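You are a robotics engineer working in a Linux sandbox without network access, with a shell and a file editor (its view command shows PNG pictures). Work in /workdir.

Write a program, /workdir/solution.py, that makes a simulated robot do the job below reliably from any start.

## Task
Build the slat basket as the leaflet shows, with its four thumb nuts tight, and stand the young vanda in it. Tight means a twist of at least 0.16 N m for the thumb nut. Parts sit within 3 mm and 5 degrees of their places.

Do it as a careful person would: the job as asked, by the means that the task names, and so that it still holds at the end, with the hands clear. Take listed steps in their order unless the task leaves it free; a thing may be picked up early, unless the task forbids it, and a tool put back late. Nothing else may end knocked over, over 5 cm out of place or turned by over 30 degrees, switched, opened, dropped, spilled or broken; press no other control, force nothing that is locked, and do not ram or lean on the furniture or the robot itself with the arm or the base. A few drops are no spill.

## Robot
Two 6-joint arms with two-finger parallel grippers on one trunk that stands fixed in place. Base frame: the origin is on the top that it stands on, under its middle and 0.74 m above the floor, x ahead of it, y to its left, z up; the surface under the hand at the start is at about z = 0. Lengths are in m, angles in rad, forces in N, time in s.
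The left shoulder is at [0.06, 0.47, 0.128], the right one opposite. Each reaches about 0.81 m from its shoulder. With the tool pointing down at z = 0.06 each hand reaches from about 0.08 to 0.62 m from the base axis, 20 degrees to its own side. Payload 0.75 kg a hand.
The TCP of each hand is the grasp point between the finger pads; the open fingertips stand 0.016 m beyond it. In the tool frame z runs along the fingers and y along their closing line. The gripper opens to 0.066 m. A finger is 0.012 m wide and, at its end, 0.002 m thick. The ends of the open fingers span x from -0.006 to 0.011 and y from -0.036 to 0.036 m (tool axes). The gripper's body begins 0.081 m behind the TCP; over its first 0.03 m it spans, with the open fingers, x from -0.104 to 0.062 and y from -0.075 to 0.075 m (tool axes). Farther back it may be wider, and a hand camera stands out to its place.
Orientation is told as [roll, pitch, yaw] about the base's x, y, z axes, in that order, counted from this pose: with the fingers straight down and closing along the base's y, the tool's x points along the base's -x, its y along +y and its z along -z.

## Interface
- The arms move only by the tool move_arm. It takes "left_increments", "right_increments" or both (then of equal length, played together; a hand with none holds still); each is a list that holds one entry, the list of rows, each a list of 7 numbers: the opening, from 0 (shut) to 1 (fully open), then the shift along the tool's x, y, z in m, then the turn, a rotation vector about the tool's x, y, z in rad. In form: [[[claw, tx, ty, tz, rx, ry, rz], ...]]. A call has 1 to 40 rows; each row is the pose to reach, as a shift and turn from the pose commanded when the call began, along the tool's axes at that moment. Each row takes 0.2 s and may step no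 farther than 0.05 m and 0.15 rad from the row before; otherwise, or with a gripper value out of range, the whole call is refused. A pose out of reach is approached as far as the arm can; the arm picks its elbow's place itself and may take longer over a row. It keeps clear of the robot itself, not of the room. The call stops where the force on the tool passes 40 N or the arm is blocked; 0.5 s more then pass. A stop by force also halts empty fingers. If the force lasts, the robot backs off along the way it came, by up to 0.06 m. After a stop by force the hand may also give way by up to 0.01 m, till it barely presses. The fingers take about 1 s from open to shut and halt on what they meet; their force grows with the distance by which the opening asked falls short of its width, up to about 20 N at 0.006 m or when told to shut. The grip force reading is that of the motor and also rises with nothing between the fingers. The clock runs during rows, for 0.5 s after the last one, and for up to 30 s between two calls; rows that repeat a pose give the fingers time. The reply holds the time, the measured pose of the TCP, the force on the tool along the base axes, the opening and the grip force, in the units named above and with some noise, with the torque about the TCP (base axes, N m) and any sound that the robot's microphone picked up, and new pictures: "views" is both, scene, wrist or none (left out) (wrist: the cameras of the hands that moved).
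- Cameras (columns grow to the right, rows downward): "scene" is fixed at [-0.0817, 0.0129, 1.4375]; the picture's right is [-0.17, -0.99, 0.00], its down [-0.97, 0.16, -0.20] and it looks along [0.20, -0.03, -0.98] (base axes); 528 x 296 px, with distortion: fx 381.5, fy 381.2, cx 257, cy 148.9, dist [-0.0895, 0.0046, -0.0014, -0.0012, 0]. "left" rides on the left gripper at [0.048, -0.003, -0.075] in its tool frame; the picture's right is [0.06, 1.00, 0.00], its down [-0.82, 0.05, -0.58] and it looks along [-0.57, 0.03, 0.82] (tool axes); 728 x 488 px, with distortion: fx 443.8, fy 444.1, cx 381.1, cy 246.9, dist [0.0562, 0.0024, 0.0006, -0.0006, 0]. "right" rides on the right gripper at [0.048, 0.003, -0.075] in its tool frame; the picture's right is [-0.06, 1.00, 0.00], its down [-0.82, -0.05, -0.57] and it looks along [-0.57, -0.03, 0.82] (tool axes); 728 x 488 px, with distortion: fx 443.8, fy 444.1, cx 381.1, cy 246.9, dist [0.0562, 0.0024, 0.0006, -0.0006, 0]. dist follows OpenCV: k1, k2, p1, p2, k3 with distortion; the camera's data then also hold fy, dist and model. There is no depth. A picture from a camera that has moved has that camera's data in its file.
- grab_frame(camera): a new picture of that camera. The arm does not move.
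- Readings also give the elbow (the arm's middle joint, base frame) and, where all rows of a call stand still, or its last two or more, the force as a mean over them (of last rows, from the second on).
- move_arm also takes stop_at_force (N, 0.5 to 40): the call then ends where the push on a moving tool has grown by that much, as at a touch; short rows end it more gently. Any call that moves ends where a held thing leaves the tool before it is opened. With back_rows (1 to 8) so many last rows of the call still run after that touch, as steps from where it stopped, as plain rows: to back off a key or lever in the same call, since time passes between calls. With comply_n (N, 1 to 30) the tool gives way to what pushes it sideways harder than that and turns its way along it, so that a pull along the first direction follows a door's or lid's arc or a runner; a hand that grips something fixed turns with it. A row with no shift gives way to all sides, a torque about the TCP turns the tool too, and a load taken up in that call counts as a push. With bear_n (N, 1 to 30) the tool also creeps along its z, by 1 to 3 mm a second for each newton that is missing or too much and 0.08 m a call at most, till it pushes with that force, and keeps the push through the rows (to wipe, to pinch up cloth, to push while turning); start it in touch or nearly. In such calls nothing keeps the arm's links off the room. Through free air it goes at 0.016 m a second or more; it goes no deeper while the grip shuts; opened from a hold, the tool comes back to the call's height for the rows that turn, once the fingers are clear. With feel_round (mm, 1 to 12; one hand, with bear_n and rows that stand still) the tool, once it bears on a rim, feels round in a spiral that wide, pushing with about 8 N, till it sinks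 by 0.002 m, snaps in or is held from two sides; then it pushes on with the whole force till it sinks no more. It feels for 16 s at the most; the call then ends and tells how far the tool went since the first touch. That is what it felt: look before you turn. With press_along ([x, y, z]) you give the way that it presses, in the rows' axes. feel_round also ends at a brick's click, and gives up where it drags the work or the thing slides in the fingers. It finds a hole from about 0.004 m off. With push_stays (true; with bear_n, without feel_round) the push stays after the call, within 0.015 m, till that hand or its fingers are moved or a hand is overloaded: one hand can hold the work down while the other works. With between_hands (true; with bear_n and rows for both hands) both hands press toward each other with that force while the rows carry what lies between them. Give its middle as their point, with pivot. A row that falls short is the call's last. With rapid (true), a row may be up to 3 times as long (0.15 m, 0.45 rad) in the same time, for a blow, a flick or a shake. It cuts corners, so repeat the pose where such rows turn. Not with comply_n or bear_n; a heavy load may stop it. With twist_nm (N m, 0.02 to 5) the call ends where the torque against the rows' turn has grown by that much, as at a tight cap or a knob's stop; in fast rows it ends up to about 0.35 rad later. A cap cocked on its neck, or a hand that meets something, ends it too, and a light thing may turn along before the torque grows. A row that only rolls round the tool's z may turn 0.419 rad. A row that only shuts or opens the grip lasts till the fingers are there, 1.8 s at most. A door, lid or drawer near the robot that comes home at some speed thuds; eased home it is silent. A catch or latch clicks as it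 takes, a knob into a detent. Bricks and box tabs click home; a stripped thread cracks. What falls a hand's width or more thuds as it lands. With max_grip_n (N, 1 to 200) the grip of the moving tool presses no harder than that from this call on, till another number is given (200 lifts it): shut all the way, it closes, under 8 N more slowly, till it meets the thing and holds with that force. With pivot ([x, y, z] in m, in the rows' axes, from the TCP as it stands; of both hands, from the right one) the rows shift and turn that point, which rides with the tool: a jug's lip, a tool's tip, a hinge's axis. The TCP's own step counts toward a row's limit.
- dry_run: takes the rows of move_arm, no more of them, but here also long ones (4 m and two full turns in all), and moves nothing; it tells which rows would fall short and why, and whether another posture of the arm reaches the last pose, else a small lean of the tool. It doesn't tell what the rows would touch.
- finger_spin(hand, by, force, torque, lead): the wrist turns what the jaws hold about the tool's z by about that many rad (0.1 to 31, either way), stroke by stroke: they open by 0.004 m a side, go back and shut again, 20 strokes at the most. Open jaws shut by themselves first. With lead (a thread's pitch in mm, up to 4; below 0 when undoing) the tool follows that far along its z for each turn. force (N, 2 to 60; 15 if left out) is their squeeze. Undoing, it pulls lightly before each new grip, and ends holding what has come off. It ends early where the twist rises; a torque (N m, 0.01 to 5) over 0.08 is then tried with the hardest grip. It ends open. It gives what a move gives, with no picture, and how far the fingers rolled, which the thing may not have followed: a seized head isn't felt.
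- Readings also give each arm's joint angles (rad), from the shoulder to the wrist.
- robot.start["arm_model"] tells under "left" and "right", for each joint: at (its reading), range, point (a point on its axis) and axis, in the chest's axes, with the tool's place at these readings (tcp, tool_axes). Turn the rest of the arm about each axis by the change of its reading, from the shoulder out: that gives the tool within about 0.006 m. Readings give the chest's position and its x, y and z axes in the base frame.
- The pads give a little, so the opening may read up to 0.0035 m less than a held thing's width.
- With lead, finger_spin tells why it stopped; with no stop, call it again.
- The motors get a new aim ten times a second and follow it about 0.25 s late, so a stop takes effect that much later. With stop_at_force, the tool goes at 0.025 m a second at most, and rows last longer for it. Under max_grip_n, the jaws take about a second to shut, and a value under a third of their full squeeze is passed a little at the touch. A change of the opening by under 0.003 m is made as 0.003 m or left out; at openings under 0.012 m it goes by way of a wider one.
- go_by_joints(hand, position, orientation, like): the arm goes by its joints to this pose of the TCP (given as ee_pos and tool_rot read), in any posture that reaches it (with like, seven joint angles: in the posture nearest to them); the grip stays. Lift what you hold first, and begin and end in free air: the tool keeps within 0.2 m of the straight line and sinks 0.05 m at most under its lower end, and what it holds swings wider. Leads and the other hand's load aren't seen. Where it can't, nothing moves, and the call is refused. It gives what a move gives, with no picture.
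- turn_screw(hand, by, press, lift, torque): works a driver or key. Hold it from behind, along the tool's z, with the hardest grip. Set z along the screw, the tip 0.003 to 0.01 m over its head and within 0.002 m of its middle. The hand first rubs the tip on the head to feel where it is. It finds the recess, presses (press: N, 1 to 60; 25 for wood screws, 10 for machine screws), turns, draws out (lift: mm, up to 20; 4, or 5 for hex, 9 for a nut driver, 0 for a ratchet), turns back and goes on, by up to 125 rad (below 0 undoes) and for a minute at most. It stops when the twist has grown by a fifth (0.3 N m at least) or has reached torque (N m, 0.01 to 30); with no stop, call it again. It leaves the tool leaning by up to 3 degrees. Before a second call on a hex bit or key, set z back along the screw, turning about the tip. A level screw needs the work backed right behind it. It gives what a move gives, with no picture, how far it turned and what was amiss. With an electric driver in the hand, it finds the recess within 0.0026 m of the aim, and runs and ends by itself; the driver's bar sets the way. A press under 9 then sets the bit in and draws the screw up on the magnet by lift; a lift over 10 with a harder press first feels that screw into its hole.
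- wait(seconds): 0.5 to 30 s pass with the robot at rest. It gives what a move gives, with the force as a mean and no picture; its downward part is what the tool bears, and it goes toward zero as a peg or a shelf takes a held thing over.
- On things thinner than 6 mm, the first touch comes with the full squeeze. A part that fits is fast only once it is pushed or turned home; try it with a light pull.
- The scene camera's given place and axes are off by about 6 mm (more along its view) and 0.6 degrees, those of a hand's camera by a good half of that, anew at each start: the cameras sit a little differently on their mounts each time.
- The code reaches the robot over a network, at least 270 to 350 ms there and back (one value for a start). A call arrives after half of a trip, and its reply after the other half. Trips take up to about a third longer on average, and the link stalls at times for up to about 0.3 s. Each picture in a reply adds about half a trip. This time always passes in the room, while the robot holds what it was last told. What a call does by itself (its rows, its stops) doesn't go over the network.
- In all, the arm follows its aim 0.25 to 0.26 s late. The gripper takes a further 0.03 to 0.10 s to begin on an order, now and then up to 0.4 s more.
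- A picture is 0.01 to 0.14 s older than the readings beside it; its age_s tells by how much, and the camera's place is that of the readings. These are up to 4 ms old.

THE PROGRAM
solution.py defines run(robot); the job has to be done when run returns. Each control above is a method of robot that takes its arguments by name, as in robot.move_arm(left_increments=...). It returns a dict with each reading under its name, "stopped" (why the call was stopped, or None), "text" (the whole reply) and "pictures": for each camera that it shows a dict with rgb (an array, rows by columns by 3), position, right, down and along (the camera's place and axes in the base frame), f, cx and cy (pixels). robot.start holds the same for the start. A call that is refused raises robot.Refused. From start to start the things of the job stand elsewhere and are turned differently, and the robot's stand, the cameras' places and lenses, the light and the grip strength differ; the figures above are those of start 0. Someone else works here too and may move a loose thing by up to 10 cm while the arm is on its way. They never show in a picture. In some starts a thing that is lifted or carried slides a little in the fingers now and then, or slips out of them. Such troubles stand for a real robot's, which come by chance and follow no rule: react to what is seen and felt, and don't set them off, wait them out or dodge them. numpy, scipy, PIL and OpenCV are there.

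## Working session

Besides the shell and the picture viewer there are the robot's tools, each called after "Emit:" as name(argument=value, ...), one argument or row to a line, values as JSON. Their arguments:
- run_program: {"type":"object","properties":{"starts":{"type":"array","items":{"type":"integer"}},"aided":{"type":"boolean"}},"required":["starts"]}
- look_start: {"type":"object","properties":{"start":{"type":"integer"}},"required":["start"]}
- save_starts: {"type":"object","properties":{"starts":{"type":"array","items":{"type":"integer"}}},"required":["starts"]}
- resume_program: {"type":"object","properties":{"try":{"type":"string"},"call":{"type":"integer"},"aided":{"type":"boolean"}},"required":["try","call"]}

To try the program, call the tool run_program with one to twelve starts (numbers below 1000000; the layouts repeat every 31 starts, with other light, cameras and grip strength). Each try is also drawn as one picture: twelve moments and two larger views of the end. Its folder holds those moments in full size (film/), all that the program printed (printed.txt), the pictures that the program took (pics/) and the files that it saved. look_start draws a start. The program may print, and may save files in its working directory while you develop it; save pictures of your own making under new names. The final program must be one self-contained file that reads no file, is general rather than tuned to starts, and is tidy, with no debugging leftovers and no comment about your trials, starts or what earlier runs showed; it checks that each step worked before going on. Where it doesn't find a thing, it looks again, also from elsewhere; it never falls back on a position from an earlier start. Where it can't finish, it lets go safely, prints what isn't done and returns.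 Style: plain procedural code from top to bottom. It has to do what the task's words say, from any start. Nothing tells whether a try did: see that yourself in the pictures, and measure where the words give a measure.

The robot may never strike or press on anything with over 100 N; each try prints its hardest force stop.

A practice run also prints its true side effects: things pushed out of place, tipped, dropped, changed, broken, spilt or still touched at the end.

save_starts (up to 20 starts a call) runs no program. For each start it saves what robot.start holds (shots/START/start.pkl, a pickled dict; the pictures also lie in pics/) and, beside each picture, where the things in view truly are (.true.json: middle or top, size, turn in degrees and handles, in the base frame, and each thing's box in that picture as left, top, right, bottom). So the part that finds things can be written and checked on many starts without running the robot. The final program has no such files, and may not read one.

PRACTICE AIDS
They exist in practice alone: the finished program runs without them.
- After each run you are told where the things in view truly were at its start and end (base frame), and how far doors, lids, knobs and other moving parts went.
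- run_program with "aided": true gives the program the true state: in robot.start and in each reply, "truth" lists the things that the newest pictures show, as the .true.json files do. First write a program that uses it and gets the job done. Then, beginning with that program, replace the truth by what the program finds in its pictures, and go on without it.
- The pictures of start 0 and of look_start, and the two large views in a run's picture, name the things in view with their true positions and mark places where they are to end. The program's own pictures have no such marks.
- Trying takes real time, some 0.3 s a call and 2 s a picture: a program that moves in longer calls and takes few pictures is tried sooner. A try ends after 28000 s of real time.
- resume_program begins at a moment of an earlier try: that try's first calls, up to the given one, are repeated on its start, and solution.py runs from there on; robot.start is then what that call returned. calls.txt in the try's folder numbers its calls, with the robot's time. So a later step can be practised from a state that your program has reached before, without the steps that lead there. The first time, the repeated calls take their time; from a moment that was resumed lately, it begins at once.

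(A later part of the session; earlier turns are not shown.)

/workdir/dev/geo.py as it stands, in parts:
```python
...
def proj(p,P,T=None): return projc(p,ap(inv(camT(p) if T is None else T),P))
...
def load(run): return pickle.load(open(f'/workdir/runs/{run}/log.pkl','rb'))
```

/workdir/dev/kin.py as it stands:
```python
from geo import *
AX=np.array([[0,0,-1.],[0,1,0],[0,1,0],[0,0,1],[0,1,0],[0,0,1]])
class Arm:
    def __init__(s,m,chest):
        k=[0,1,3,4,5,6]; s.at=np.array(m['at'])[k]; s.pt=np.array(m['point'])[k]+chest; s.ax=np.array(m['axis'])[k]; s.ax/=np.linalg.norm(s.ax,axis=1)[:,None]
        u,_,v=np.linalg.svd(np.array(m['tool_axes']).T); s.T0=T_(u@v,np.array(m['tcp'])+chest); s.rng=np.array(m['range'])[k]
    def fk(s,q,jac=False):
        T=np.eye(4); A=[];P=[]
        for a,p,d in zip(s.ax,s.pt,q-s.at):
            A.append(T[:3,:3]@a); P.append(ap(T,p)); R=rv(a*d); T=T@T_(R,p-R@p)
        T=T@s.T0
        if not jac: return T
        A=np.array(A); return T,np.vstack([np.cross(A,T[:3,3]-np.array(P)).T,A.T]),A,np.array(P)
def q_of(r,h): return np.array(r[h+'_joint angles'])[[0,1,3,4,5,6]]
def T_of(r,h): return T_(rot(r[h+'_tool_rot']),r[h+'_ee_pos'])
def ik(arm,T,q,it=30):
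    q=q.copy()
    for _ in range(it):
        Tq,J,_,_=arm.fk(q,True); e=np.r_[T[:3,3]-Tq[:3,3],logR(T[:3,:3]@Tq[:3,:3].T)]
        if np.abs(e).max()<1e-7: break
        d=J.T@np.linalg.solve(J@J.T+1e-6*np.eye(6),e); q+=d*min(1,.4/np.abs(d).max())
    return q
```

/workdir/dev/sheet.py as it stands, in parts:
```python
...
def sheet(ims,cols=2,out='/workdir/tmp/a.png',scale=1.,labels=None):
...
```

```bash
cd /workdir; cat dev/edge.py; cat tmp/ba.py; cat tmp/k.py; cat dev/sheet.py
```

```text
from geo import *
def samples(solids,eye,step=.003):
    """solids: ('box',c,h) ('rod',a,b,r) ('ring',c,r). returns X, tangent, outward, id"""
    X=[];D=[];O=[];I=[]
    for n,s in enumerate(solids):
        if s[0]=='box':
            c,h=np.array(s[1]),np.array(s[2])
            for a in range(3):
                b,d=(a+1)%3,(a+2)%3
                m=max(2,int(2*h[a]/step)); t=(np.arange(m)+.5)/m*2-1
                t=t*(h[a]-.0012)
                if h[a]<.002: continue
                for sb in(-1,1):
                    for sd in(-1,1):
                        fb=sb*(eye[b]-c[b])>h[b]; fd=sd*(eye[d]-c[d])>h[d]
                        if not(fb or fd): continue
                        P=np.tile(c,(m,1)).astype(float); P[:,a]+=t; P[:,b]+=sb*h[b]; P[:,d]+=sd*h[d]
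                        o=np.zeros(3); o[b]=sb; o[d]=sd
                        X.append(P); D.append(np.tile(np.eye(3)[a],(m,1))); O.append(np.tile(o*(fb!=fd),(m,1))); I.append(np.tile([n,a,sb,sd],(m,1)))
        elif s[0]=='rod':
            a,b,r=np.array(s[1]),np.array(s[2]),s[3]; L=np.linalg.norm(b-a); u=(b-a)/L
            e=eye-a; e=e-u*(e@u); dist=np.linalg.norm(e)
            if dist<2*r: continue
            e/=dist; f=np.cross(u,e); m=max(2,int(L/step)); t=(np.arange(m)+.5)/m*L
            for sg in(-1,1):
                o=e*r/dist+sg*f*np.sqrt(1-(r/dist)**2)
                X.append(a+t[:,None]*u+o*r); D.append(np.tile(u,(m,1))); O.append(np.tile(o,(m,1))); I.append(np.tile([n,3,sg,0],(m,1)))
        elif s[0]=='ring':
            c,r=np.array(s[1]),s[2]; m=s[3] if len(s)>3 else 12; t=np.arange(m)*2*np.pi/m
            o=np.c_[np.cos(t),np.sin(t),0*t]
            X.append(c+r*o); D.append(np.c_[-o[:,1],o[:,0],0*t]); O.append(o*0); I.append(np.c_[np.full(m,n),np.full(m,4),np.arange(m),np.zeros(m)])
    return np.vstack(X),np.vstack(D),np.vstack(O),np.vstack(I).astype(int)
def hidden(solids,eye,X,shrink=.0003):
    hid=np.zeros(len(X),bool); d=eye-X; d[np.abs(d)<1e-9]=1e-9
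    for s in solids:
        if s[0]=='box':
            c,h=np.array(s[1]),np.array(s[2])-shrink
            t1=(c-h-X)/d; t2=(c+h-X)/d
            lo=np.minimum(t1,t2).max(1); hi=np.maximum(t1,t2).min(1)
            hid|=(lo<hi)&(hi>0)&(lo<1)
        elif s[0]=='rod':
            a,b,r=np.array(s[1]),np.array(s[2]),s[3]; u=b-a
            w=X-a; A=(d*d).sum(1); B=d@u; C=u@u; Dd=(d*w).sum(1); E=w@u
            den=A*C-B*B+1e-18; tt=np.clip((A*E-B*Dd)/den,0,1); ss=np.clip((B*tt-Dd)/A,0,1)
            dist=np.linalg.norm(w+ss[:,None]*d-tt[:,None]*u,axis=1)
            own=np.linalg.norm(w-np.clip(E/C,0,1)[:,None]*u,axis=1)<r*1.05
            hid|=(dist<r+.0006)&~own&(ss>0)
    return hid
def prep(rgb):
    lab=cv2.cvtColor(rgb.astype(np.float32)/255,cv2.COLOR_RGB2Lab)
    return cv2.GaussianBlur(lab*np.float32([1,1.3,1.3]),(0,0),.7)
def profile(img,uv,tn,R):
    nm=np.c_[-tn[:,1],tn[:,0]]; s=np.arange(-R-2,R+3)
    P=0
    for k in(-1.5,0,1.5):
        m=(uv[:,None]+s[None,:,None]*nm[:,None]+k*tn[:,None]).astype(np.float32)
        P=P+cv2.remap(img,m[...,0],m[...,1],cv2.INTER_LINEAR,borderMode=cv2.BORDER_REPLICATE)/3
    g=np.linalg.norm(P[:,2:]-P[:,:-2],axis=2)/2
    return nm,g
def peaks(g,R,K=4,thr=.8):
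    a,b,c=g[:,:-2],g[:,1:-1],g[:,2:]
    ok=(b>=a)&(b>c)&(b>thr)
    off=np.arange(-R,R+1)+np.clip(.5*(a-c)/(a-2*b+c-1e-9),-.5,.5)
    st=np.where(ok,b,0); idx=np.argsort(-st,1)[:,:K]
    return np.take_along_axis(off,idx,1),np.take_along_axis(st,idx,1)
def observe(p,img,mask,solids,Tco,R,step=.003):
    eye=inv(Tco)[:3,3]; X,D,O,I=samples(solids,eye,step)
    Xc=ap(Tco,X); ok=(Xc[:,2]>.02)&(np.abs(Xc[:,:2]).max(1)<Xc[:,2])&~hidden(solids,eye,X)
    X,D,O,I=X[ok],D[ok],O[ok],I[ok]
    if len(X)==0: return None
    uv=projc(p,ap(Tco,X)); tn=projc(p,ap(Tco,X+D*1e-4))-uv; ln=np.linalg.norm(tn,axis=1); tn/=ln[:,None]+1e-12
    h,w=mask.shape; ok=(uv[:,0]>3)&(uv[:,0]<w-4)&(uv[:,1]>3)&(uv[:,1]<h-4)&(ln>.03)
    ok[ok]=~mask[uv[ok,1].astype(int),uv[ok,0].astype(int)]
    X,D,O,I,uv,tn=X[ok],D[ok],O[ok],I[ok],uv[ok],tn[ok]
    if len(X)==0: return None
    nm,g=profile(img,uv,tn,R); off,st=peaks(g,R)
    return dict(X=X,I=I,O=O,uv=uv,nm=nm,off=off,st=st)
def darkmask(rgb):
    f=cv2.blur(rgb,(5,5)).astype(int); m=((f.max(2)<80)&(f.max(2)-f.min(2)<16)).astype(np.uint8)
    m=cv2.morphologyEx(m,cv2.MORPH_OPEN,np.ones((3,3)))
    n,l,s,_=cv2.connectedComponentsWithStats(m); m=np.isin(l,[i for i in range(1,n) if s[i,4]>15000]).astype(np.uint8)
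    return cv2.dilate(m,np.ones((13,13)))>0
def base_solids(s=.06,pitch=.029,top=.1115,r=.0022,rt=.00245,L=.0748,w=.00785,z0=.001,z1=.0139,z2=.0279,z3=.0142,rc=.0015):
    S=[('box',(0,y*s,(z0+z1)/2),(L,w,(z1-z0)/2)) for y in(-1,1)]+[('box',(x*pitch,0,(z2+z3)/2),(w,L,(z2-z3)/2)) for x in(-1,0,1)]
    for x in(-1,1):
        for y in(-1,1): S+=[('rod',(x*s,y*s,.016),(x*s,y*s,.095),r),('rod',(x*s,y*s,.097),(x*s,y*s,.1101),rt),('ring',(x*s,y*s,top),rc,8)]
    return S
def slat_solids(s=.06,L=.075,w=.008,z0=.001,r=.0028,zr=.0057):
    return [('box',(0,0,z0/2),(L,w,.007-z0/2))]+[('ring',(x*s,0,zr),r) for x in(-1,1)]
import sys; sys.path.insert(0,'dev')
from edge import *; from sheet import sheet
from scipy.optimize import least_squares
L=load('005_start0'); tr=L[0][1]['truth']
objs=[['slat',np.r_[t['centre'][:2],np.radians(t['yaw'])]] for t in tr if 'slat' in t['name']]
objs.append(['base',np.array([.3534,.029,0.0006])])
pics=[(k,c,p) for k,(tag,r) in enumerate(L) for c,p in r['pictures'].items() if c!='scene']
def OT(o): return Tz(o[1][0],o[1][1],.007*(o[0]=='slat'),o[1][2])
def SO(o): return slat_solids() if o[0]=='slat' else base_solids()
def fit(p,T,img,mask,R,sig):
    obs=[]
    for o in objs:
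        ob=observe(p,img,mask,SO(o),inv(T)@OT(o),R)
        if ob: ob['X']=ap(OT(o),ob['X']); obs.append(ob)
    if not obs: return T,0,None
    ob={k:np.concatenate([o[k] for o in obs]) for k in obs[0]}
    tgt=(ob['uv']*ob['nm']).sum(1)[:,None]+ob['off']; T0=camT(p)
    for s in sig:
        f=lambda T:(projc(p,ap(inv(T),ob['X']))*ob['nm']).sum(1)
        r0=f(T); d=tgt-r0[:,None]
        w=np.exp(-.5*(d/s)**2)*np.minimum(ob['st'],8)/8; w/=w.sum(1,keepdims=True)+.1
        W=w.sum(1); e=(w*d).sum(1)/(W+1e-9)
        J=np.array([(f(T@T_(rv(v[3:]),v[:3]))-r0)/1e-5 for v in np.eye(6)*1e-5]).T
        D=inv(T0)@T; x=np.r_[D[:3,3],logR(D[:3,:3])]; P=np.diag(1/np.array([.01]*3+[.05]*3)**2)*25
        dx=np.linalg.solve(J.T@(J*W[:,None])/s**2+P,J.T@(W*e)/s**2-P@x)
        T=T@T_(rv(dx[3:]),dx[:3])
    return T,(W>.3).mean(),ob
def coarse(p,mask):
    f=cv2.blur(p['rgb'],(3,3)).astype(np.float32); wood=((f[...,0]-f[...,2])/(f[...,0]+10)>.25).astype(np.float32)-.5; wood[mask]=0
    best=None; T0=camT(p)
    for a in np.arange(-.06,.061,.015):
        T=T0@T_(rv([0,0,a]),[0,0,0]); m=np.zeros(wood.shape,np.uint8)
        for o in objs:
            for s in SO(o):
                if s[0]!='box': continue
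                C=ap(inv(T)@OT(o),np.array(s[1])+np.array(s[2])*np.array([[i,j,k] for i in(-1,1) for j in(-1,1) for k in(-1,1)]))
                if C[:,2].min()<.03 or np.abs(C[:,:2]/C[:,2:]).max()>2: continue
                cv2.fillConvexPoly(m,cv2.convexHull(np.int32(projc(p,C))),1)
        r=cv2.matchTemplate(np.pad(wood,30),m.astype(np.float32),cv2.TM_CCORR); _,v,_,loc=cv2.minMaxLoc(r)
        if best is None or v>best[0]: best=(v,T@T_(rv([(loc[1]-30)/470,-(loc[0]-30)/470,0]),[0,0,0]))
    return best[1]
Ts={};ims=[];lab=[]
for k,c,p in pics:
    img=prep(p['rgb']); mask=darkmask(p['rgb']); T=coarse(p,mask)
    T,q,ob=fit(p,T,img,mask,12,[6,5,4,3,3,2,2]); T,q,ob=fit(p,T,img,mask,5,[2,2,1.5,1.5,1.2,1,1]); T,q,ob=fit(p,T,img,mask,3,[1,1])
    if ob is None: continue
    D=T@inv(camT(p)); print(k,c,len(ob['X']),round(q,2),np.round((T[:3,3]-p['position'])*1000,1),np.round(np.degrees(logR(D[:3,:3])),2))
    Ts[k,c]=T; im=p['rgb'].copy()
    for u in proj(p,ob['X'],T): cv2.circle(im,(int(u[0]*16),int(u[1]*16)),12,(0,255,255),-1,shift=4)
    ims.append(im);lab.append(k)
pickle.dump(Ts,open('tmp/Ts.pkl','wb'))
sheet([ims[i] for i in(0,2,3,8,9,10)],labels=[lab[i] for i in(0,2,3,8,9,10)])
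# joint BA
from scipy.sparse import lil_matrix
keys=list(Ts); P={(k,c):p for k,c,p in pics}
IM={k:(prep(P[k]['rgb']),darkmask(P[k]['rgb'])) for k in keys}
bp=dict(s=.06,pitch=.029,top=.1115,r=.0022,rt=.00245,L=.0748,w=.00785,z0=.001,z1=.0139,z2=.0279,z3=.0142,rc=.0015); sp=dict(s=.06,w=.008,z0=.001,r=.0028,zr=.0057)
def SO(o,bp_=None,sp_=None): return slat_solids(**(sp_ or sp)) if o[0]=='slat' else base_solids(**(bp_ or bp))
o0=[o[1].copy() for o in objs]
for it,(R,s) in enumerate([(10,4),(8,3),(6,2),(5,1.5),(4,1.2),(3,1),(3,.8),(3,.7),(3,.7)]):
    nc=len(keys)*6; no=len(objs)*3; N=nc+no+len(bp)+len(sp); H=np.zeros((N,N)); g=np.zeros(N); tot=[]
    for i,k in enumerate(keys):
        p=P[k]; T=Ts[k]
        for j,o in enumerate(objs):
            Tco=inv(T)@OT(o); ob=observe(p,*IM[k],SO(o),Tco,R)
            if not ob: continue
            X=ob['X']; f=lambda T,To,X:(projc(p,ap(inv(T)@To,X))*ob['nm']).sum(1)
            r0=f(T,OT(o),X); d=ob['off']
            w=np.exp(-.5*(d/s)**2)*np.minimum(ob['st'],8)/8; w/=w.sum(1,keepdims=True)+.1
            W=w.sum(1); e=(w*d).sum(1)/(W+1e-9)
            J=[(f(T@T_(rv(v[3:]),v[:3]),OT(o),X)-r0)/1e-5 for v in np.eye(6)*1e-5]+[(f(T,OT([o[0],o[1]+v]),X)-r0)/1e-5 for v in np.eye(3)*1e-5]
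            idx=list(range(i*6,i*6+6))+list(range(nc+j*3,nc+j*3+3))
            eye=inv(Tco)[:3,3]; Xa=samples(SO(o),eye)[0]
            from scipy.spatial import cKDTree
            sel=cKDTree(Xa).query(X)[1]
            par=sp if o[0]=='slat' else bp
            for m,nme in enumerate(par):
                q=dict(par); q[nme]+=1e-7; Xb=samples(SO(o,q,q),eye)[0]
                if len(Xb)!=len(Xa): q[nme]-=2e-7; Xb=samples(SO(o,q,q),eye)[0]; Xb=2*Xa-Xb
                J.append((f(T,OT(o),Xb[sel])-r0)/1e-7); idx.append(nc+no+m+(len(bp) if o[0]=='slat' else 0))
            J=np.array(J).T; H[np.ix_(idx,idx)]+=J.T@(J*W[:,None]); g[idx]+=J.T@(W*e); tot+=list(e[W>.5])
        D=inv(camT(p))@T; x=np.r_[D[:3,3],logR(D[:3,:3])]; pr=1/np.array([.01]*3+[.05]*3)**2*10
        H[range(i*6,i*6+6),range(i*6,i*6+6)]+=pr; g[i*6:i*6+6]-=pr*x
    for j,o in enumerate(objs):
        pr=10/np.array([.0003,.0003,.005])**2*(1 if o[0]=='slat' else 1e-4); ii=range(nc+j*3,nc+j*3+3); H[ii,ii]+=pr; g[ii]-=pr*(o[1]-o0[j])
    ii=range(nc+no,N); H[ii,ii]+=1e6 if it>2 else 1e14
    dx=np.linalg.solve(H,g)*1.3
    for i,k in enumerate(keys): Ts[k]=Ts[k]@T_(rv(dx[i*6+3:i*6+6]),dx[i*6:i*6+3])
    for j,o in enumerate(objs): o[1]=o[1]+dx[nc+j*3:nc+j*3+3]
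    for m,n in enumerate(bp): bp[n]+=dx[nc+no+m]
    for m,n in enumerate(sp): sp[n]+=dx[nc+no+len(bp)+m]
    print(it,len(tot),np.std(tot).round(3),objs[-1][1].round(4),{k:float(round(v*1000,2)) for k,v in bp.items()},{k:float(round(v*1000,2)) for k,v in sp.items()})
ims=[];lab=[]
for k in keys:
    p=P[k];T=Ts[k];D=T@inv(camT(p)); print(k,np.round((T[:3,3]-p['position'])*1000,1),np.round(np.degrees(logR(D[:3,:3])),2))
    im=p['rgb'].copy()
    for o in objs:
        ob=observe(p,*IM[k],SO(o),inv(T)@OT(o),2)
        if ob:
            for u in ob['uv']: cv2.circle(im,(int(u[0]*16),int(u[1]*16)),8,(0,255,255),-1,shift=4)
    ims.append(im);lab.append(k)
pickle.dump((Ts,objs),open('tmp/Ts.pkl','wb'))
sheet([ims[i] for i in(0,2,3,8,9,10)],labels=[lab[i] for i in(0,2,3,8,9,10)])
import sys; sys.path.insert(0,'dev')
from kin import *
np.set_printoptions(suppress=True,linewidth=200,precision=2)
L=load('005_start0'); Ts,objs=pickle.load(open('tmp/Ts.pkl','rb'))
for h in('left','right'):
    arm=Arm(L[0][1]['arm_model'][h],np.array([0,0,.128]))
    E=[];HE=[]
    for tag,r in L:
        T=arm.fk(q_of(r,h)); Tm=T_of(r,h); E.append(np.r_[(Tm[:3,3]-T[:3,3])*1000,np.degrees(logR(Tm[:3,:3]@T[:3,:3].T))])
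        if h in r['pictures']: D=inv(Tm)@camT(r['pictures'][h]); HE.append(np.r_[D[:3,3]*1000,np.degrees(logR(D[:3,:3]))])
    print(h,'fk-vs-read',np.mean(E,0),np.std(E,0)); print('handeye',np.mean(HE,0),np.std(HE,0))
h='left'; arm=Arm(L[0][1]['arm_model'][h],np.array([0,0,.128]))
A=[];b=[];ks=[];Wt=[]
for (k,c),T in Ts.items():
    if c!=h: continue
    r=L[k][1]; Tc=camT(r['pictures'][h]); _,J,ax,pt=arm.fk(q_of(r,h),True)
    J=np.vstack([np.cross(ax,Tc[:3,3]-pt).T,ax.T]); B=np.zeros((6,6)); B[:3,:3]=B[3:,3:]=Tc[:3,:3]
    A.append(np.c_[J,B]); b.append(np.r_[T[:3,3]-Tc[:3,3],logR(T[:3,:3]@Tc[:3,:3].T)]); ks.append(k); Wt.append(1 if k in(0,2,3,4,5,6,7,8,9,10,11,21,24,20,16) else .3)
A=np.array(A);b=np.array(b); w=np.array([1/.0003]*3+[1/.001]*3)*np.array(Wt)[:,None]
x=np.linalg.lstsq(np.vstack([(A*w[...,None]).reshape(-1,12),np.diag(1/np.array([.03]*6+[.003]*3+[.006]*3))]),np.r_[(b*w).ravel(),np.zeros(12)],rcond=None)[0]
print(np.degrees(x[:6]),x[6:9]*1000,np.degrees(x[9:]))
for k,a,bb in zip(ks,A,b): e=bb-a@x; print(k,e[:3]*1000,np.degrees(e[3:]), q_of(L[k][1],h))
import sys,pickle,numpy as np,cv2
def sheet(ims,cols=2,out='/workdir/tmp/a.png',scale=1.,labels=None):
    ims=[cv2.resize(i,None,fx=scale,fy=scale,interpolation=cv2.INTER_AREA if scale<1 else cv2.INTER_CUBIC) if scale!=1 else i.copy() for i in ims]
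    h=max(i.shape[0] for i in ims); w=max(i.shape[1] for i in ims); rows=(len(ims)+cols-1)//cols
    W=np.zeros((rows*h,cols*w,3),np.uint8)
    for k,i in enumerate(ims):
        i=np.ascontiguousarray(i)
        if i.ndim==2: i=np.dstack([i]*3)
        if labels: cv2.putText(i,str(labels[k]),(4,16),0,.55,(255,255,0),2)
        W[k//cols*h:k//cols*h+i.shape[0],k%cols*w:k%cols*w+i.shape[1]]=i
    cv2.imwrite(out,W[...,::-1])
if __name__=='__main__':
    L=pickle.load(open(sys.argv[1]+'/log.pkl','rb')); out=sys.argv[2]
    ims=[];lab=[]
    for k in map(int,sys.argv[3:]):
        for c,p in L[k][1]['pictures'].items(): ims.append(p['rgb']); lab.append(f'{k} {c}')
    sheet(ims,2,f'/workdir/tmp/{out}.png',labels=lab)
```

View /workdir/start0/pics/000_scene.png

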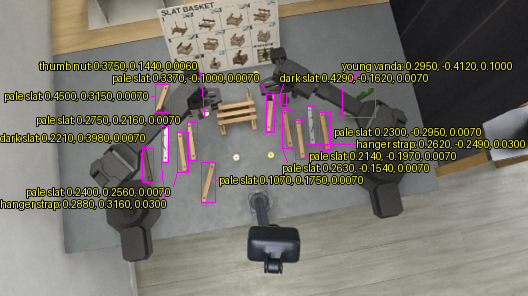

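```bash
cd /workdir; python3 - <<'E'
import pickle
L=pickle.load(open('runs/005_start0/log.pkl','rb'))
import numpy as np
for k,(t,r) in enumerate(L):
    print(k,t if isinstance(t,str) else (t[0],np.round(t[1],3) if not isinstance(t[1],str) else t[1]),list(r['pictures']), r['left_tool_rot'], r['right_tool_rot'])
print(L[3][1].keys()); print(L[3][1]['text'])
E
python3 dev/sheet.py runs/005_start0 a 2 3 4 7 9 10; python3 dev/sheet.py runs/006_start0 b 33 35 37 39 41 43
```

```text
0 start ['scene', 'right', 'left'] [0.012, 0.011, -0.005] [-0.014, 0.009, 0.004]
1 ('right', array([ 0.25, -0.3 ,  0.3 ])) [] [0.01, 0.009, -0.005] [0.004, -0.003, 0.0]
2 ('left', array([0.28, 0.06, 0.2 ])) ['left'] [0.007, -0.002, -0.003] [0.004, 0.0, 0.0]
3 ('left', array([0.25, 0.03, 0.16])) ['left'] [-0.009, -0.01, -0.005] [0.004, 0.0, 0.0]
4 ('left', array([0.33, 0.08, 0.14])) ['left'] [0.007, 0.0, 0.004] [0.004, 0.0, 0.0]
5 ('left', array([0.33, 0.08, 0.14])) ['left'] [0.005, 0.002, 0.002] [0.004, 0.0, 0.0]
6 ('left', array([0.33, 0.08, 0.14])) ['left'] [0.007, 0.002, 0.002] [0.004, 0.0, 0.0]
7 ('left', array([0.33, 0.08, 0.14])) ['left'] [0.007, 0.002, 0.002] [0.005, 0.0, 0.0]
8 ('left', array([0.33, 0.1 , 0.16])) ['left'] [-0.009, 0.018, -1.569] [0.005, 0.0, -0.002]
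9 ('left', array([0.28, 0.06, 0.14])) ['left'] [0.007, -0.005, -1.571] [0.005, 0.0, -0.002]
10 ('left', array([0.3 , 0.15, 0.14])) ['left'] [0.005, -0.492, -1.009] [0.005, 0.0, -0.002]
11 ('left', array([0.3 , 0.2 , 0.12])) ['left'] [-0.002, -0.004, -1.0] [0.005, 0.0, -0.002]
12 ('left', array([0.37 , 0.144, 0.08 ])) ['left'] [-0.003, -0.005, -0.005] [0.005, 0.0, -0.002]
13 ('left', array([0.375, 0.144, 0.04 ])) ['left'] [-0.009, -0.011, -0.002] [0.005, 0.0, -0.002]
14 ('left', array([0.27 , 0.216, 0.1  ])) ['left'] [-0.001, -0.004, -0.003] [0.005, -0.002, -0.002]
15 ('left', array([0.25 , 0.216, 0.05 ])) ['left'] [-0.01, -0.009, -0.003] [0.007, -0.002, -0.002]
16 ('left', array([0.25 , 0.216, 0.12 ])) ['left'] [0.01, 0.005, -0.002] [0.007, -0.002, -0.002]
17 ('left', array([0.27 , 0.316, 0.12 ])) ['left'] [-0.004, -0.002, -0.002] [0.007, -0.002, -0.002]
18 ('left', array([0.288, 0.27 , 0.1  ])) ['left'] [0.004, 0.0, 1.398] [0.007, -0.002, -0.002]
19 ('left', array([0.288, 0.25 , 0.1  ])) ['left'] [-0.002, -0.49, 1.4] [0.007, -0.002, -0.002]
20 ('left', array([0.22, 0.25, 0.2 ])) ['left'] [0.01, 0.002, 0.002] [0.007, -0.002, -0.002]
21 ('left', array([0.2 , 0.12, 0.2 ])) ['left'] [-0.003, -0.005, -0.002] [0.007, -0.002, -0.002]
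22 ('right', array([ 0.2, -0.1,  0.3])) ['right'] [-0.003, -0.007, -0.002] [0.005, -0.007, 0.004]
23 ('right', array([ 0.2 , -0.12,  0.2 ])) ['right'] [-0.003, -0.007, -0.002] [-0.01, -0.803, 1.58]
24 ('left', array([0.2 , 0.12, 0.2 ])) ['scene', 'left'] [0.005, 0.001, -1.564] [-0.01, -0.803, 1.58]
25 ('right', array([ 0.2, -0.2,  0.3])) ['right'] [0.005, 0.002, -1.565] [0.002, -0.014, 0.009]
26 ('right', array([ 0.27, -0.41,  0.3 ])) ['right'] [0.007, 0.002, -1.565] [0.012, -0.002, -0.003]
27 ('right', array([ 0.29, -0.41,  0.26])) ['right'] [0.007, 0.002, -1.565] [0.014, 0.009, -1.183]
28 ('right', array([ 0.3 , -0.26,  0.24])) ['right'] [0.007, 0.002, -1.565] [-0.003, -0.487, -1.562]
29 ('right', array([ 0.3 , -0.3 ,  0.28])) ['right'] [0.007, 0.002, -1.565] [0.004, 0.0, -1.569]
30 ('right', array([ 0.42, -0.3 ,  0.24])) ['right'] [0.007, 0.002, -1.565] [-0.007, 0.0, -2.496]
31 ('right', array([ 0.42, -0.33,  0.15])) ['right'] [0.007, 0.002, -1.565] [-0.017, -0.393, -2.681]
dict_keys(['stopped', 'text', 't', 'left_ee_pos', 'left_tool_rot', 'left_force', 'left_moment', 'left_grip_width', 'left_gripper_force', 'left_joint angles', 'left_elbow', 'right_ee_pos', 'right_tool_rot', 'right_force', 'right_moment', 'right_grip_width', 'right_gripper_force', 'right_joint angles', 'right_elbow', "left joints allow a turn about the tool's z of", 'chest position', 'chest axes', 'truth', 'pictures'])
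t: 5.1
left_ee_pos: [0.2507, 0.0286, 0.1644]
left_tool_rot: [-0.009, -0.01, -0.005]
left_force: [-0.2, -1.5, 4.4]
left_moment: [0.23, -0.02, -0.04]
left_grip_width: 0.066
left_gripper_force: 0.0
left_joint angles: [1.166, 0.428, 0.0, 1.182, -0.005, 1.52, 1.159]
left_elbow: [0.1302, 0.306, 0.376]
right_ee_pos: [0.2516, -0.3001, 0.2992]
right_tool_rot: [0.004, 0.0, 0.0]
right_force: [4.4, 5.2, 4.5]
right_moment: [-0.13, 0.04, -0.04]
right_grip_width: 0.066
right_gripper_force: 0.0
right_joint angles: [0.723, -0.316, 0.0, 1.66, 0.003, 1.796, 0.723]
right_elbow: [0.0319, -0.494, 0.4321]
left joints allow a turn about the tool's z of: [4.189, -1.745]
chest position: [-0.0, -0.0002, 0.128]
chest axes: [[1.0, 0.0, 0.0], [0.0, 1.0, 0.0], [0.0, 0.0, 1.0]]
```

View /workdir/tmp/a.png

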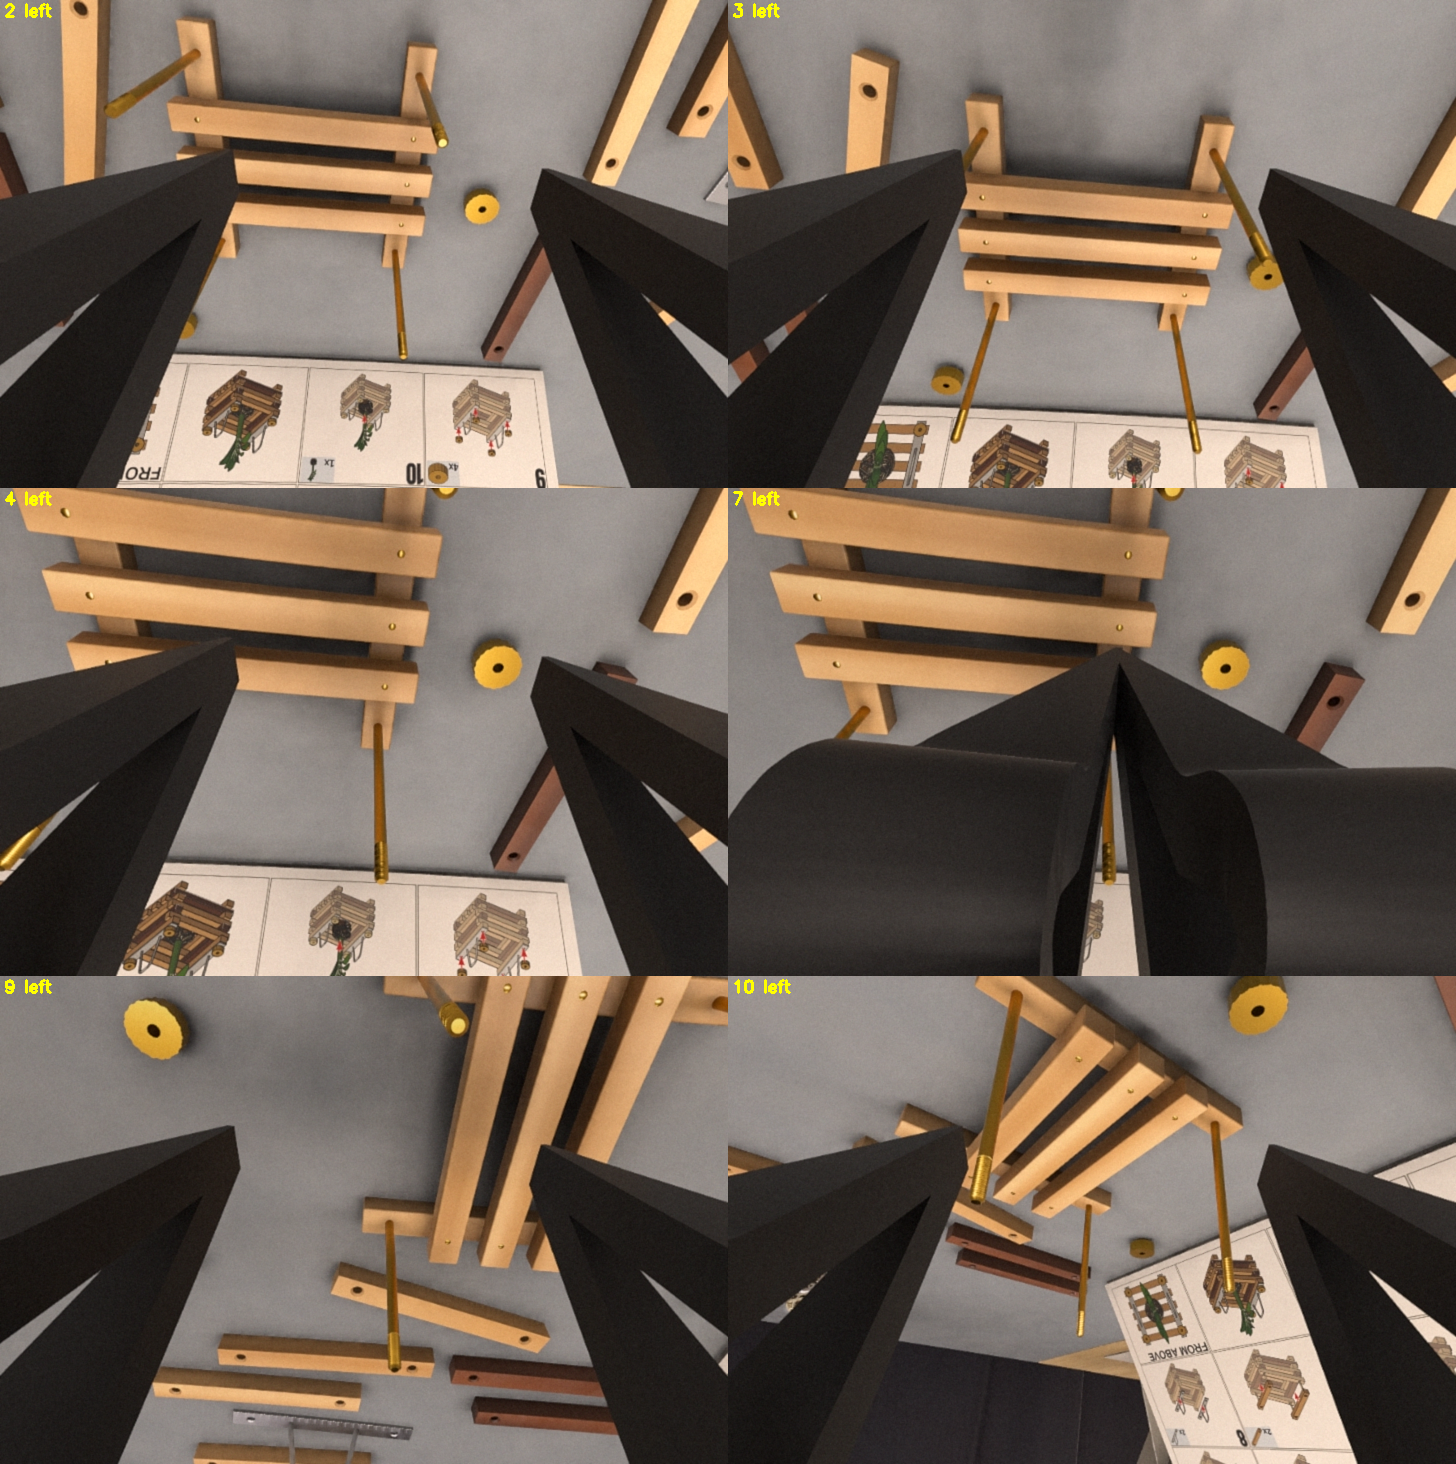

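View /workdir/tmp/b.png

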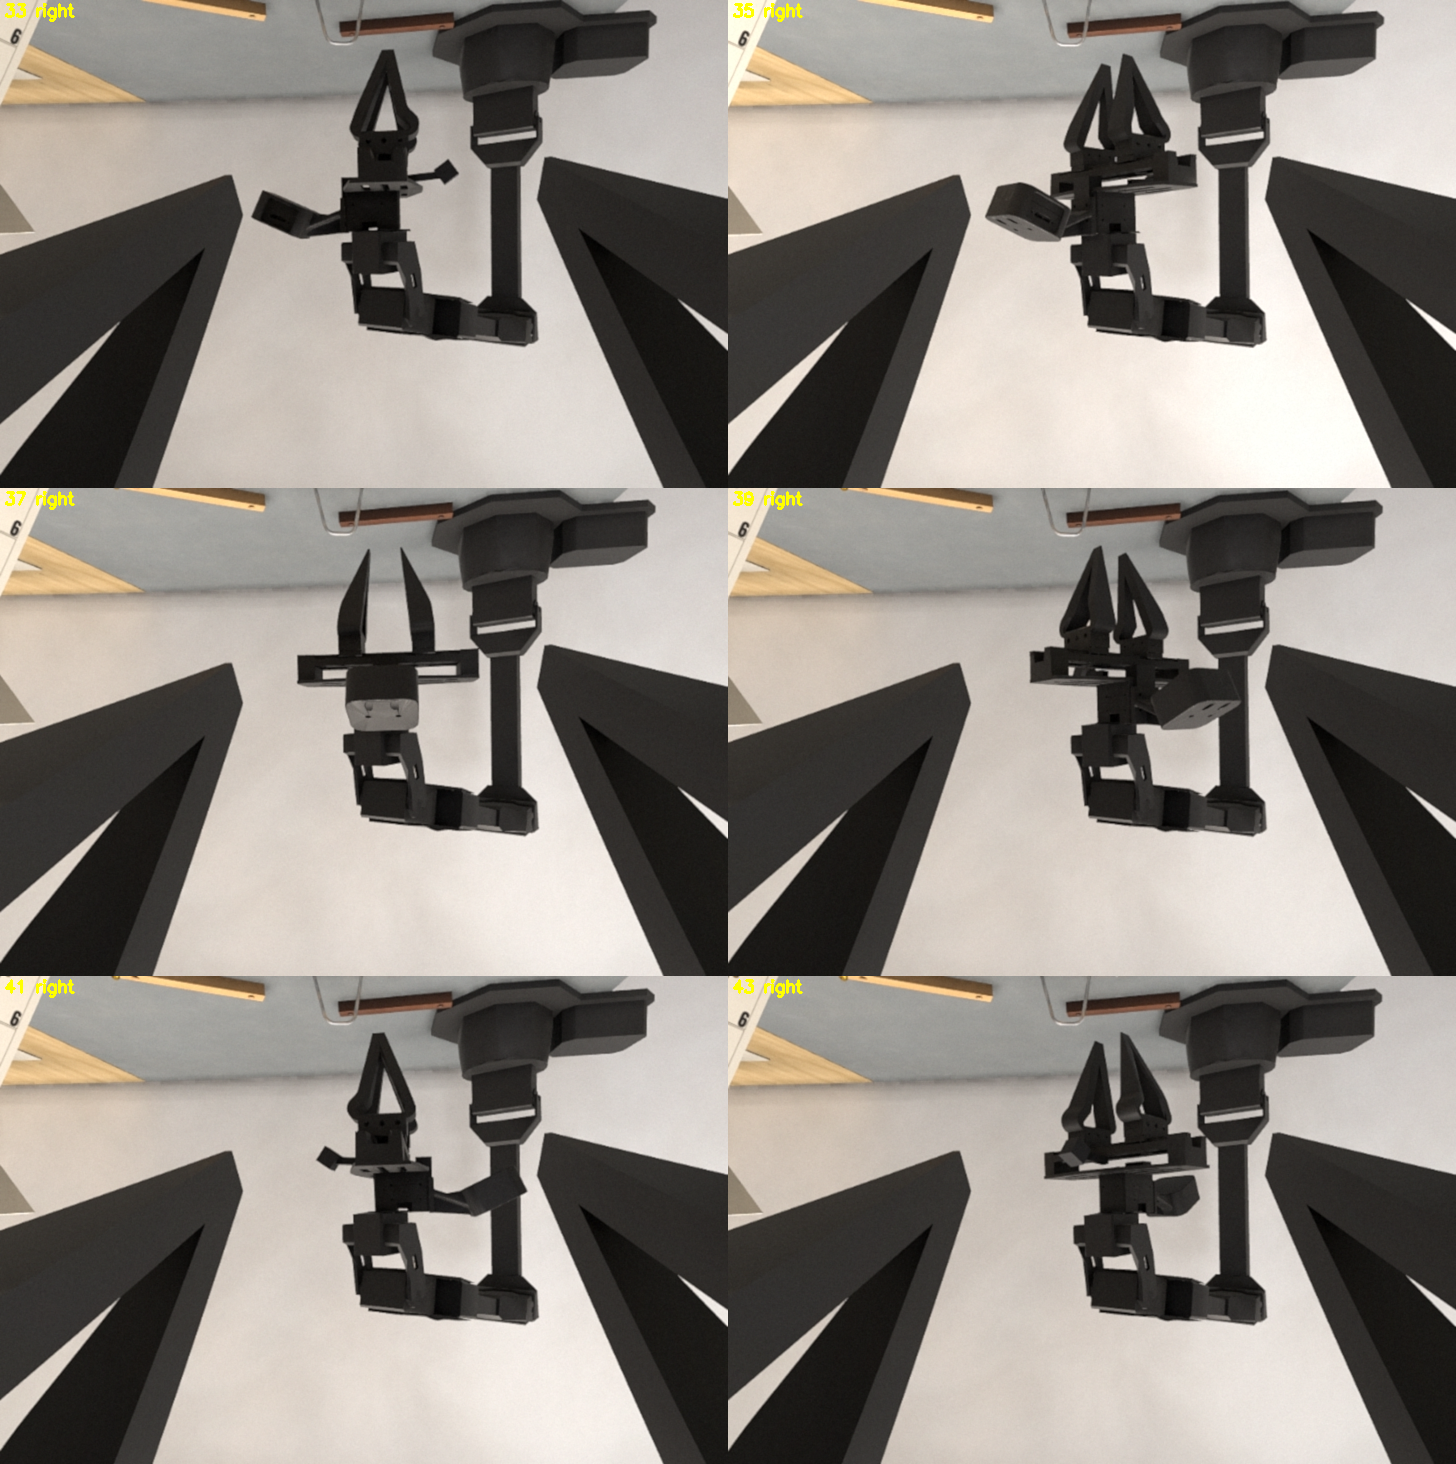

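```bash
cd /workdir; cat tmp/lay.py | head -40; grep -v '^ *$' runs/006_start0/printed.txt | cut -c1-220 | head -70
```

```text
import json,numpy as np,cv2
S=300
W=np.full((6*230,6*330,3),255,np.uint8)
col={'dark slat':(0,0,120),'pale slat':(0,160,230),'hanger strap':(120,120,120),'young vanda':(0,160,0),'thumb nut':(255,0,0)}
allt=[]
for s in range(31):
    im=np.full((230,330,3),255,np.uint8)
    f=lambda x,y:(int(165-y*S),int(210-x*S))
    seen=[]
    for c in ['scene','left','right']:
        for t in json.load(open(f'shots/{s}/pics/000_{c}.true.json'))['things']:
            if t['centre'] in [u['centre'] for u in seen]: continue
            seen.append(t)
    for t in seen:
        x,y,_=t['centre']; a=np.radians(t['yaw']); l,w,_=t['size']
        P=[f(x+i*l/2*np.cos(a)-j*w/2*np.sin(a),y+i*l/2*np.sin(a)+j*w/2*np.cos(a)) for i,j in [(1,1),(1,-1),(-1,-1),(-1,1)]]
        cv2.fillPoly(im,[np.array(P)],col.get(t['name'],(255,0,255)))
        allt.append((s,t))
    for y in (.47,-.47): cv2.circle(im,f(.06,y),int(.09*S),(0,0,0),1)
    cv2.circle(im,f(0,0),10,(0,0,0),1)
    cv2.putText(im,str(s),(5,15),0,.5,(0,0,0)); cv2.rectangle(im,(0,0),(329,229),(0,0,0))
    W[s//6*230:s//6*230+230,s%6*330:s%6*330+330]=im
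cv2.imwrite('tmp/a.png',W)
for n in set(t['name'] for s,t in allt):
    C=np.array([t['centre'] for s,t in allt if t['name']==n]); print(n,C.min(0),C.max(0),set(tuple(t['size']) for s,t in allt if t['name']==n), set(t['tilt'] for s,t in allt if t['name']==n))
for s,t in allt:
    if t['name']=='young vanda': print(s,t['centre'],t['yaw'],t['size'], t.keys())
start 1798347509.8729818
t: 1.0
left_ee_pos: [0.308, 0.1023, 0.1848]
left_tool_rot: [0.017, 0.012, -0.01]
left_force: [-3.1, 5.2, -0.3]
left_moment: [0.22, 0.13, 0.01]
left_grip_width: 0.066
left_gripper_force: 0.0
left_joint angles: [0.977, 0.309, 0.0, 1.299, 0.0, 1.555, 0.967]
left_elbow: [0.1431, 0.347, 0.3961]
right_ee_pos: [0.3271, -0.1327, 0.2205]
right_tool_rot: [-0.014, 0.009, 0.004]
right_force: [0.8, 0.9, -1.1]
right_moment: [0.05, -0.09, 0.0]
right_grip_width: 0.066
right_gripper_force: 0.1
right_joint angles: [0.902, 0.258, 0.0, 1.255, 0.0, 1.646, 0.897]
right_elbow: [0.1431, -0.365, 0.4029]
chest position: [-0.0, -0.0002, 0.128]
chest axes: [[1.0, 0.0, 0.0], [0.0, 1.0, 0.0], [0.0, 0.0, 1.0]]
t: 2.2
left_ee_pos: [0.3082, 0.102, 0.1844]
left_tool_rot: [0.016, 0.011, -0.009]
left_force: [-2.1, 5.2, -0.6]
left_moment: [0.28, 0.14, -0.01]
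left_grip_width: 0.066
left_gripper_force: 0.2
left_joint angles: [0.977, 0.311, 0.0, 1.299, 0.0, 1.553, 0.967]
left_elbow: [0.1431, 0.347, 0.3961]
right_ee_pos: [0.2528, -0.1466, 0.2508]
right_tool_rot: [-0.016, 0.01, 0.004]
right_force: [5.8, 9.0, 2.8]
right_moment: [0.22, -0.21, 0.04]
right_grip_width: 0.066
right_gripper_force: 0.0
right_joint angles: [1.033, 0.073, 0.0, 1.405, 0.002, 1.681, 1.028]
right_elbow: [0.102, -0.4001, 0.4231]
chest position: [-0.0, -0.0002, 0.128]
chest axes: [[1.0, 0.0, 0.0], [0.0, 1.0, 0.0], [0.0, 0.0, 1.0]]
sync 2.2 [ -0.8  -5.1 -11.2   0.   -3.1   8.2] [  1.9 -24.9   0.4  -0.3   5.6   6. ] [-2.1, 5.2, -0.6] 2.0
wait 4.0 [ -0.8  -5.6 -10.8   0.   -3.    8.3] [  2.2 -24.8  -1.7  -1.    4.9   4.2] [-3.5, 3.8, 0.0] 3.6
step [ 60. -60.  60.  60.  60.  60.] 3 0 5.5 [  3.4 -32.2   3.2   2.1   2.4   2. ] [  0.8 -24.4   0.4   1.    3.3  -3.1] [7.0, -11.1, 1.3] 4.9
step [ 0. -0.  0.  0.  0.  0.] 1 0 6.6 [  3.4 -32.1   3.9   1.4  -1.2   2. ] [  0.6 -24.2   0.   -0.4   1.7  -3.4] [6.5, -10.5, 2.0] 6.5
step [ 0. -0.  0.  0.  0.  0.] 1 0 7.6 [  3.3 -31.    3.7   1.4  -2.    1.8] [  0.6 -24.2  -0.1  -0.    0.9  -4.3] [5.7, -10.0, 1.5] 7.4
step [-60.  60. -60. -60. -60. -60.] 3 0 9.0 [ -0.9  -2.9 -18.6  -2.8  -8.2   1.4] [ -2.4  -1.5 -21.5  -3.3  -3.2  -7.6] [-5.9, 8.3, -3.5] 8.5
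step [ 0. -0.  0.  0.  0.  0.] 1 0 10.1 [ -0.5  -2.5 -18.5  -0.9  -2.6   1.7] [ -2.8  -3.1 -17.4  -2.5  -2.9  -7.9] [-4.4, 3.9, -0.5] 9.4
step [ 0. -0.  0.  0.  0.  0.] 1 0 11.1 [ -0.2  -2.4 -18.6  -1.5  -1.7   2. ] [ -2.8  -3.9 -16.1  -2.5  -3.5  -8. ] [-3.2, 4.2, -0.3] 10.4
step [ 4. -4.  4.  4.  4.  4.] 1 0 12.1 [  3.7  -6.2 -14.6  -0.3   2.6   5.9] [  1.2  -7.2 -12.7   0.4   2.1  -4. ] [-4.7, 8.6, -4.5] 12.0
step [ 4. -4.  4.  4.  4.  4.] 1 0 13.2 [  0.5 -10.7  -9.9   3.6   6.4   3.7] [  3.4 -10.9 -10.4   1.3   6.9  -0.2] [-0.3, 0.1, -1.6] 13.3
step [ 4. -4.  4.  4.  4.  4.] 1 0 14.2 [  1.8 -14.5  -6.4   3.7  -1.5   5.3] [  0.5 -15.   -6.1   4.5   2.1   1.9] [-0.4, 1.5, -2.3] 14.4
step [ 4. -4.  4.  4.  4.  4.] 1 0 15.2 [  2.8 -17.5  -6.3   3.4   2.7   7.5] [  4.3 -18.2  -9.    0.7   5.5   3. ] [4.4, -6.5, 2.0] 15.4
step [ 4. -4.  4.  4.  4.  4.] 1 0 16.2 [  2.7 -21.8  -6.    0.6   6.4   7.7] [  4.1 -21.7  -7.1   1.7   6.1   2.6] [6.3, -9.3, 2.3] 16.4
step [ 4. -4.  4.  4.  4.  4.] 1 0 17.3 [  2.3 -25.6  -4.6   2.4   6.7   6.5] [  1.7 -22.4  -4.9   5.4   8.7   0.1] [6.5, -10.8, 3.1] 17.8
step [ 4. -4.  4.  4.  4.  4.] 1 0 18.3 [  3.1 -29.9  -1.6   2.2  -0.6  -0.3] [  0.1 -24.3  -4.4   6.1   9.2  -3.7] [4.2, -7.8, -1.2] 19.0
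step [-4.  4. -4. -4. -4. -4.] 1 0 19.4 [ -1.4 -24.5  -7.3  -0.7  -2.4  -4.8] [ -4.  -19.1  -9.6   2.1   5.2  -7.8] [2.8, -6.3, 1.0] 19.9
step [-4.  4. -4. -4. -4. -4.] 1 0 20.4 [ -0.1 -19.9 -10.9  -4.9  -6.8  -3.6] [ -3.1 -15.5 -11.   -1.7  -1.   -7. ] [-2.1, 1.6, -3.1] 21.2
step [-4.  4. -4. -4. -4. -4.] 1 0 21.4 [ -1.2 -16.3 -14.5  -2.7  -1.3   3. ] [ -3.7 -12.2 -12.3  -0.1  -6.3  -6.9] [-2.1, 1.5, -2.8] 22.1
step [-4.  4. -4. -4. -4. -4.] 1 0 22.6 [  0.1 -12.2 -12.   -2.9  -4.8   1. ] [-2.2 -7.8 -9.9 -2.  -8.3 -3.5] [-1.6, 2.8, -1.4] 23.8
step [-4.  4. -4. -4. -4. -4.] 1 0 23.6 [ -3.3  -8.8 -15.2  -0.   -3.1  -4.7] [ -3.9  -4.9 -10.9  -2.5  -4.1  -4.9] [-3.1, 3.5, -1.4] 25.3
step [-4.  4. -4. -4. -4. -4.] 1 0 24.6 [ -1.6  -7.8 -11.3   0.6  -4.4  -3.3] [ -1.4  -6.3 -10.5  -6.4  -7.2  -4.4] [-3.6, 6.0, -1.4] 26.4
step [-4.  4. -4. -4. -4. -4.] 1 0 25.7 [-3.7 -7.7 -9.1 -2.7 -7.9 -3.5] [ -2.2  -5.3 -13.3  -2.2  -1.3  -4.3] [-6.3, 9.6, -3.4] 27.5
step [ 30. -30. -30. -30.  30. -30.] 1 0 26.7 [ -2.3 -35.7  -6.2  -1.2  -4.5  -6.4] [  4.4 -24.1 -17.1  -4.9   5.5  -3.4] [1.0, -1.5, -4.9] 28.8
step [ 0. -0.  0.  0.  0.  0.] 1 0 27.8 [ -2.6 -35.7  -3.5   0.4  -6.   -6.6] [  4.1 -23.  -16.5  -4.6   5.1  -3.6] [0.5, -1.4, -5.2] 30.4
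step [-30.  30.  30.  30. -30.  30.] 1 2 29.2 [-7.2 -8.6  7.7  4.5 -9.4 -2.3] [ 0.7 -2.8 -0.5  6.4 -3.4  3.4] [-0.2, -1.4, 4.4] 31.8
step [ 0. -0.  0.  0.  0.  0.] 1 0 30.2 [-6.4 -9.1  7.5  2.8 -9.8 -1.4] [ 0.8 -2.4 -2.   6.4 -2.2  3.5] [0.0, -0.9, 3.4] 32.8
step [ 30. -30. -30. -30.  30. -30.] 5 0 32.1 [  0.  -31.8 -15.7   0.9   5.1  -4.3] [  1.5 -27.4 -13.1   2.    3.2  -5.3] [1.4, -1.8, -5.2] 34.8
step [ 0. -0.  0.  0.  0.  0.] 1 0 33.1 [  0.8 -29.9 -14.8   0.6   4.6  -2.5] [  2.2 -26.1 -13.3   1.    3.8  -4.7] [1.2, -2.7, -2.7] 36.5
step [-30.  30.  30.  30. -30.  30.] 5 2 35.4 [-4.2 -4.4  0.2  3.4 -4.4 -2.2] [-0.5  0.  -3.7  2.6 -0.6  1.8] [0.8, -0.8, 3.7] 38.3
step [ 0. -0.  0.  0.  0.  0.] 1 0 36.4 [-4.2 -3.9 -1.5  3.4 -3.1 -2.3] [ 0.5 -0.3 -4.4  0.9 -0.7  2.7] [0.4, -1.1, 2.3] 39.2
{'stopped': None, 'text': 'left hand would fall short: row 1 (row 1: the arm is stretched; short by 0.246 m and 0.0 rad; no clear posture reaches the last pose from here)', 'left hand would fall short': 'row 1 (row 1: th
```

```bash
cd /workdir; python3 - <<'E'
import sys; sys.path.insert(0,'dev')
from geo import *; from sheet import sheet
import json,glob
ims=[]
for s in range(31):
    r=pickle.load(open(f'shots/{s}/start.pkl','rb')); p=r['pictures']['scene']
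    tr=json.load(open(glob.glob(f'shots/{s}/pics/*scene.true.json')[0]))
    if s==0: print(tr if isinstance(tr,list) else list(tr)); 
    X,Y=np.meshgrid(np.arange(.7,-.12,-.004),np.arange(.66,-.66,-.004),indexing='ij')
    uv=proj(p,np.dstack([X,Y,X*0+.01])).astype(np.float32)
    im=cv2.remap(p['rgb'],uv[...,0],uv[...,1],cv2.INTER_CUBIC)
    for y in(-.2,-.1,0,.1,.2): cv2.line(im,(int((.66-y)/.004),190),(int((.66-y)/.004),205),(255,0,0),1)
    ims.append(im)
sheet(ims,5,labels=list(range(31)))
E
```

```text
['time_s', 'things']
```

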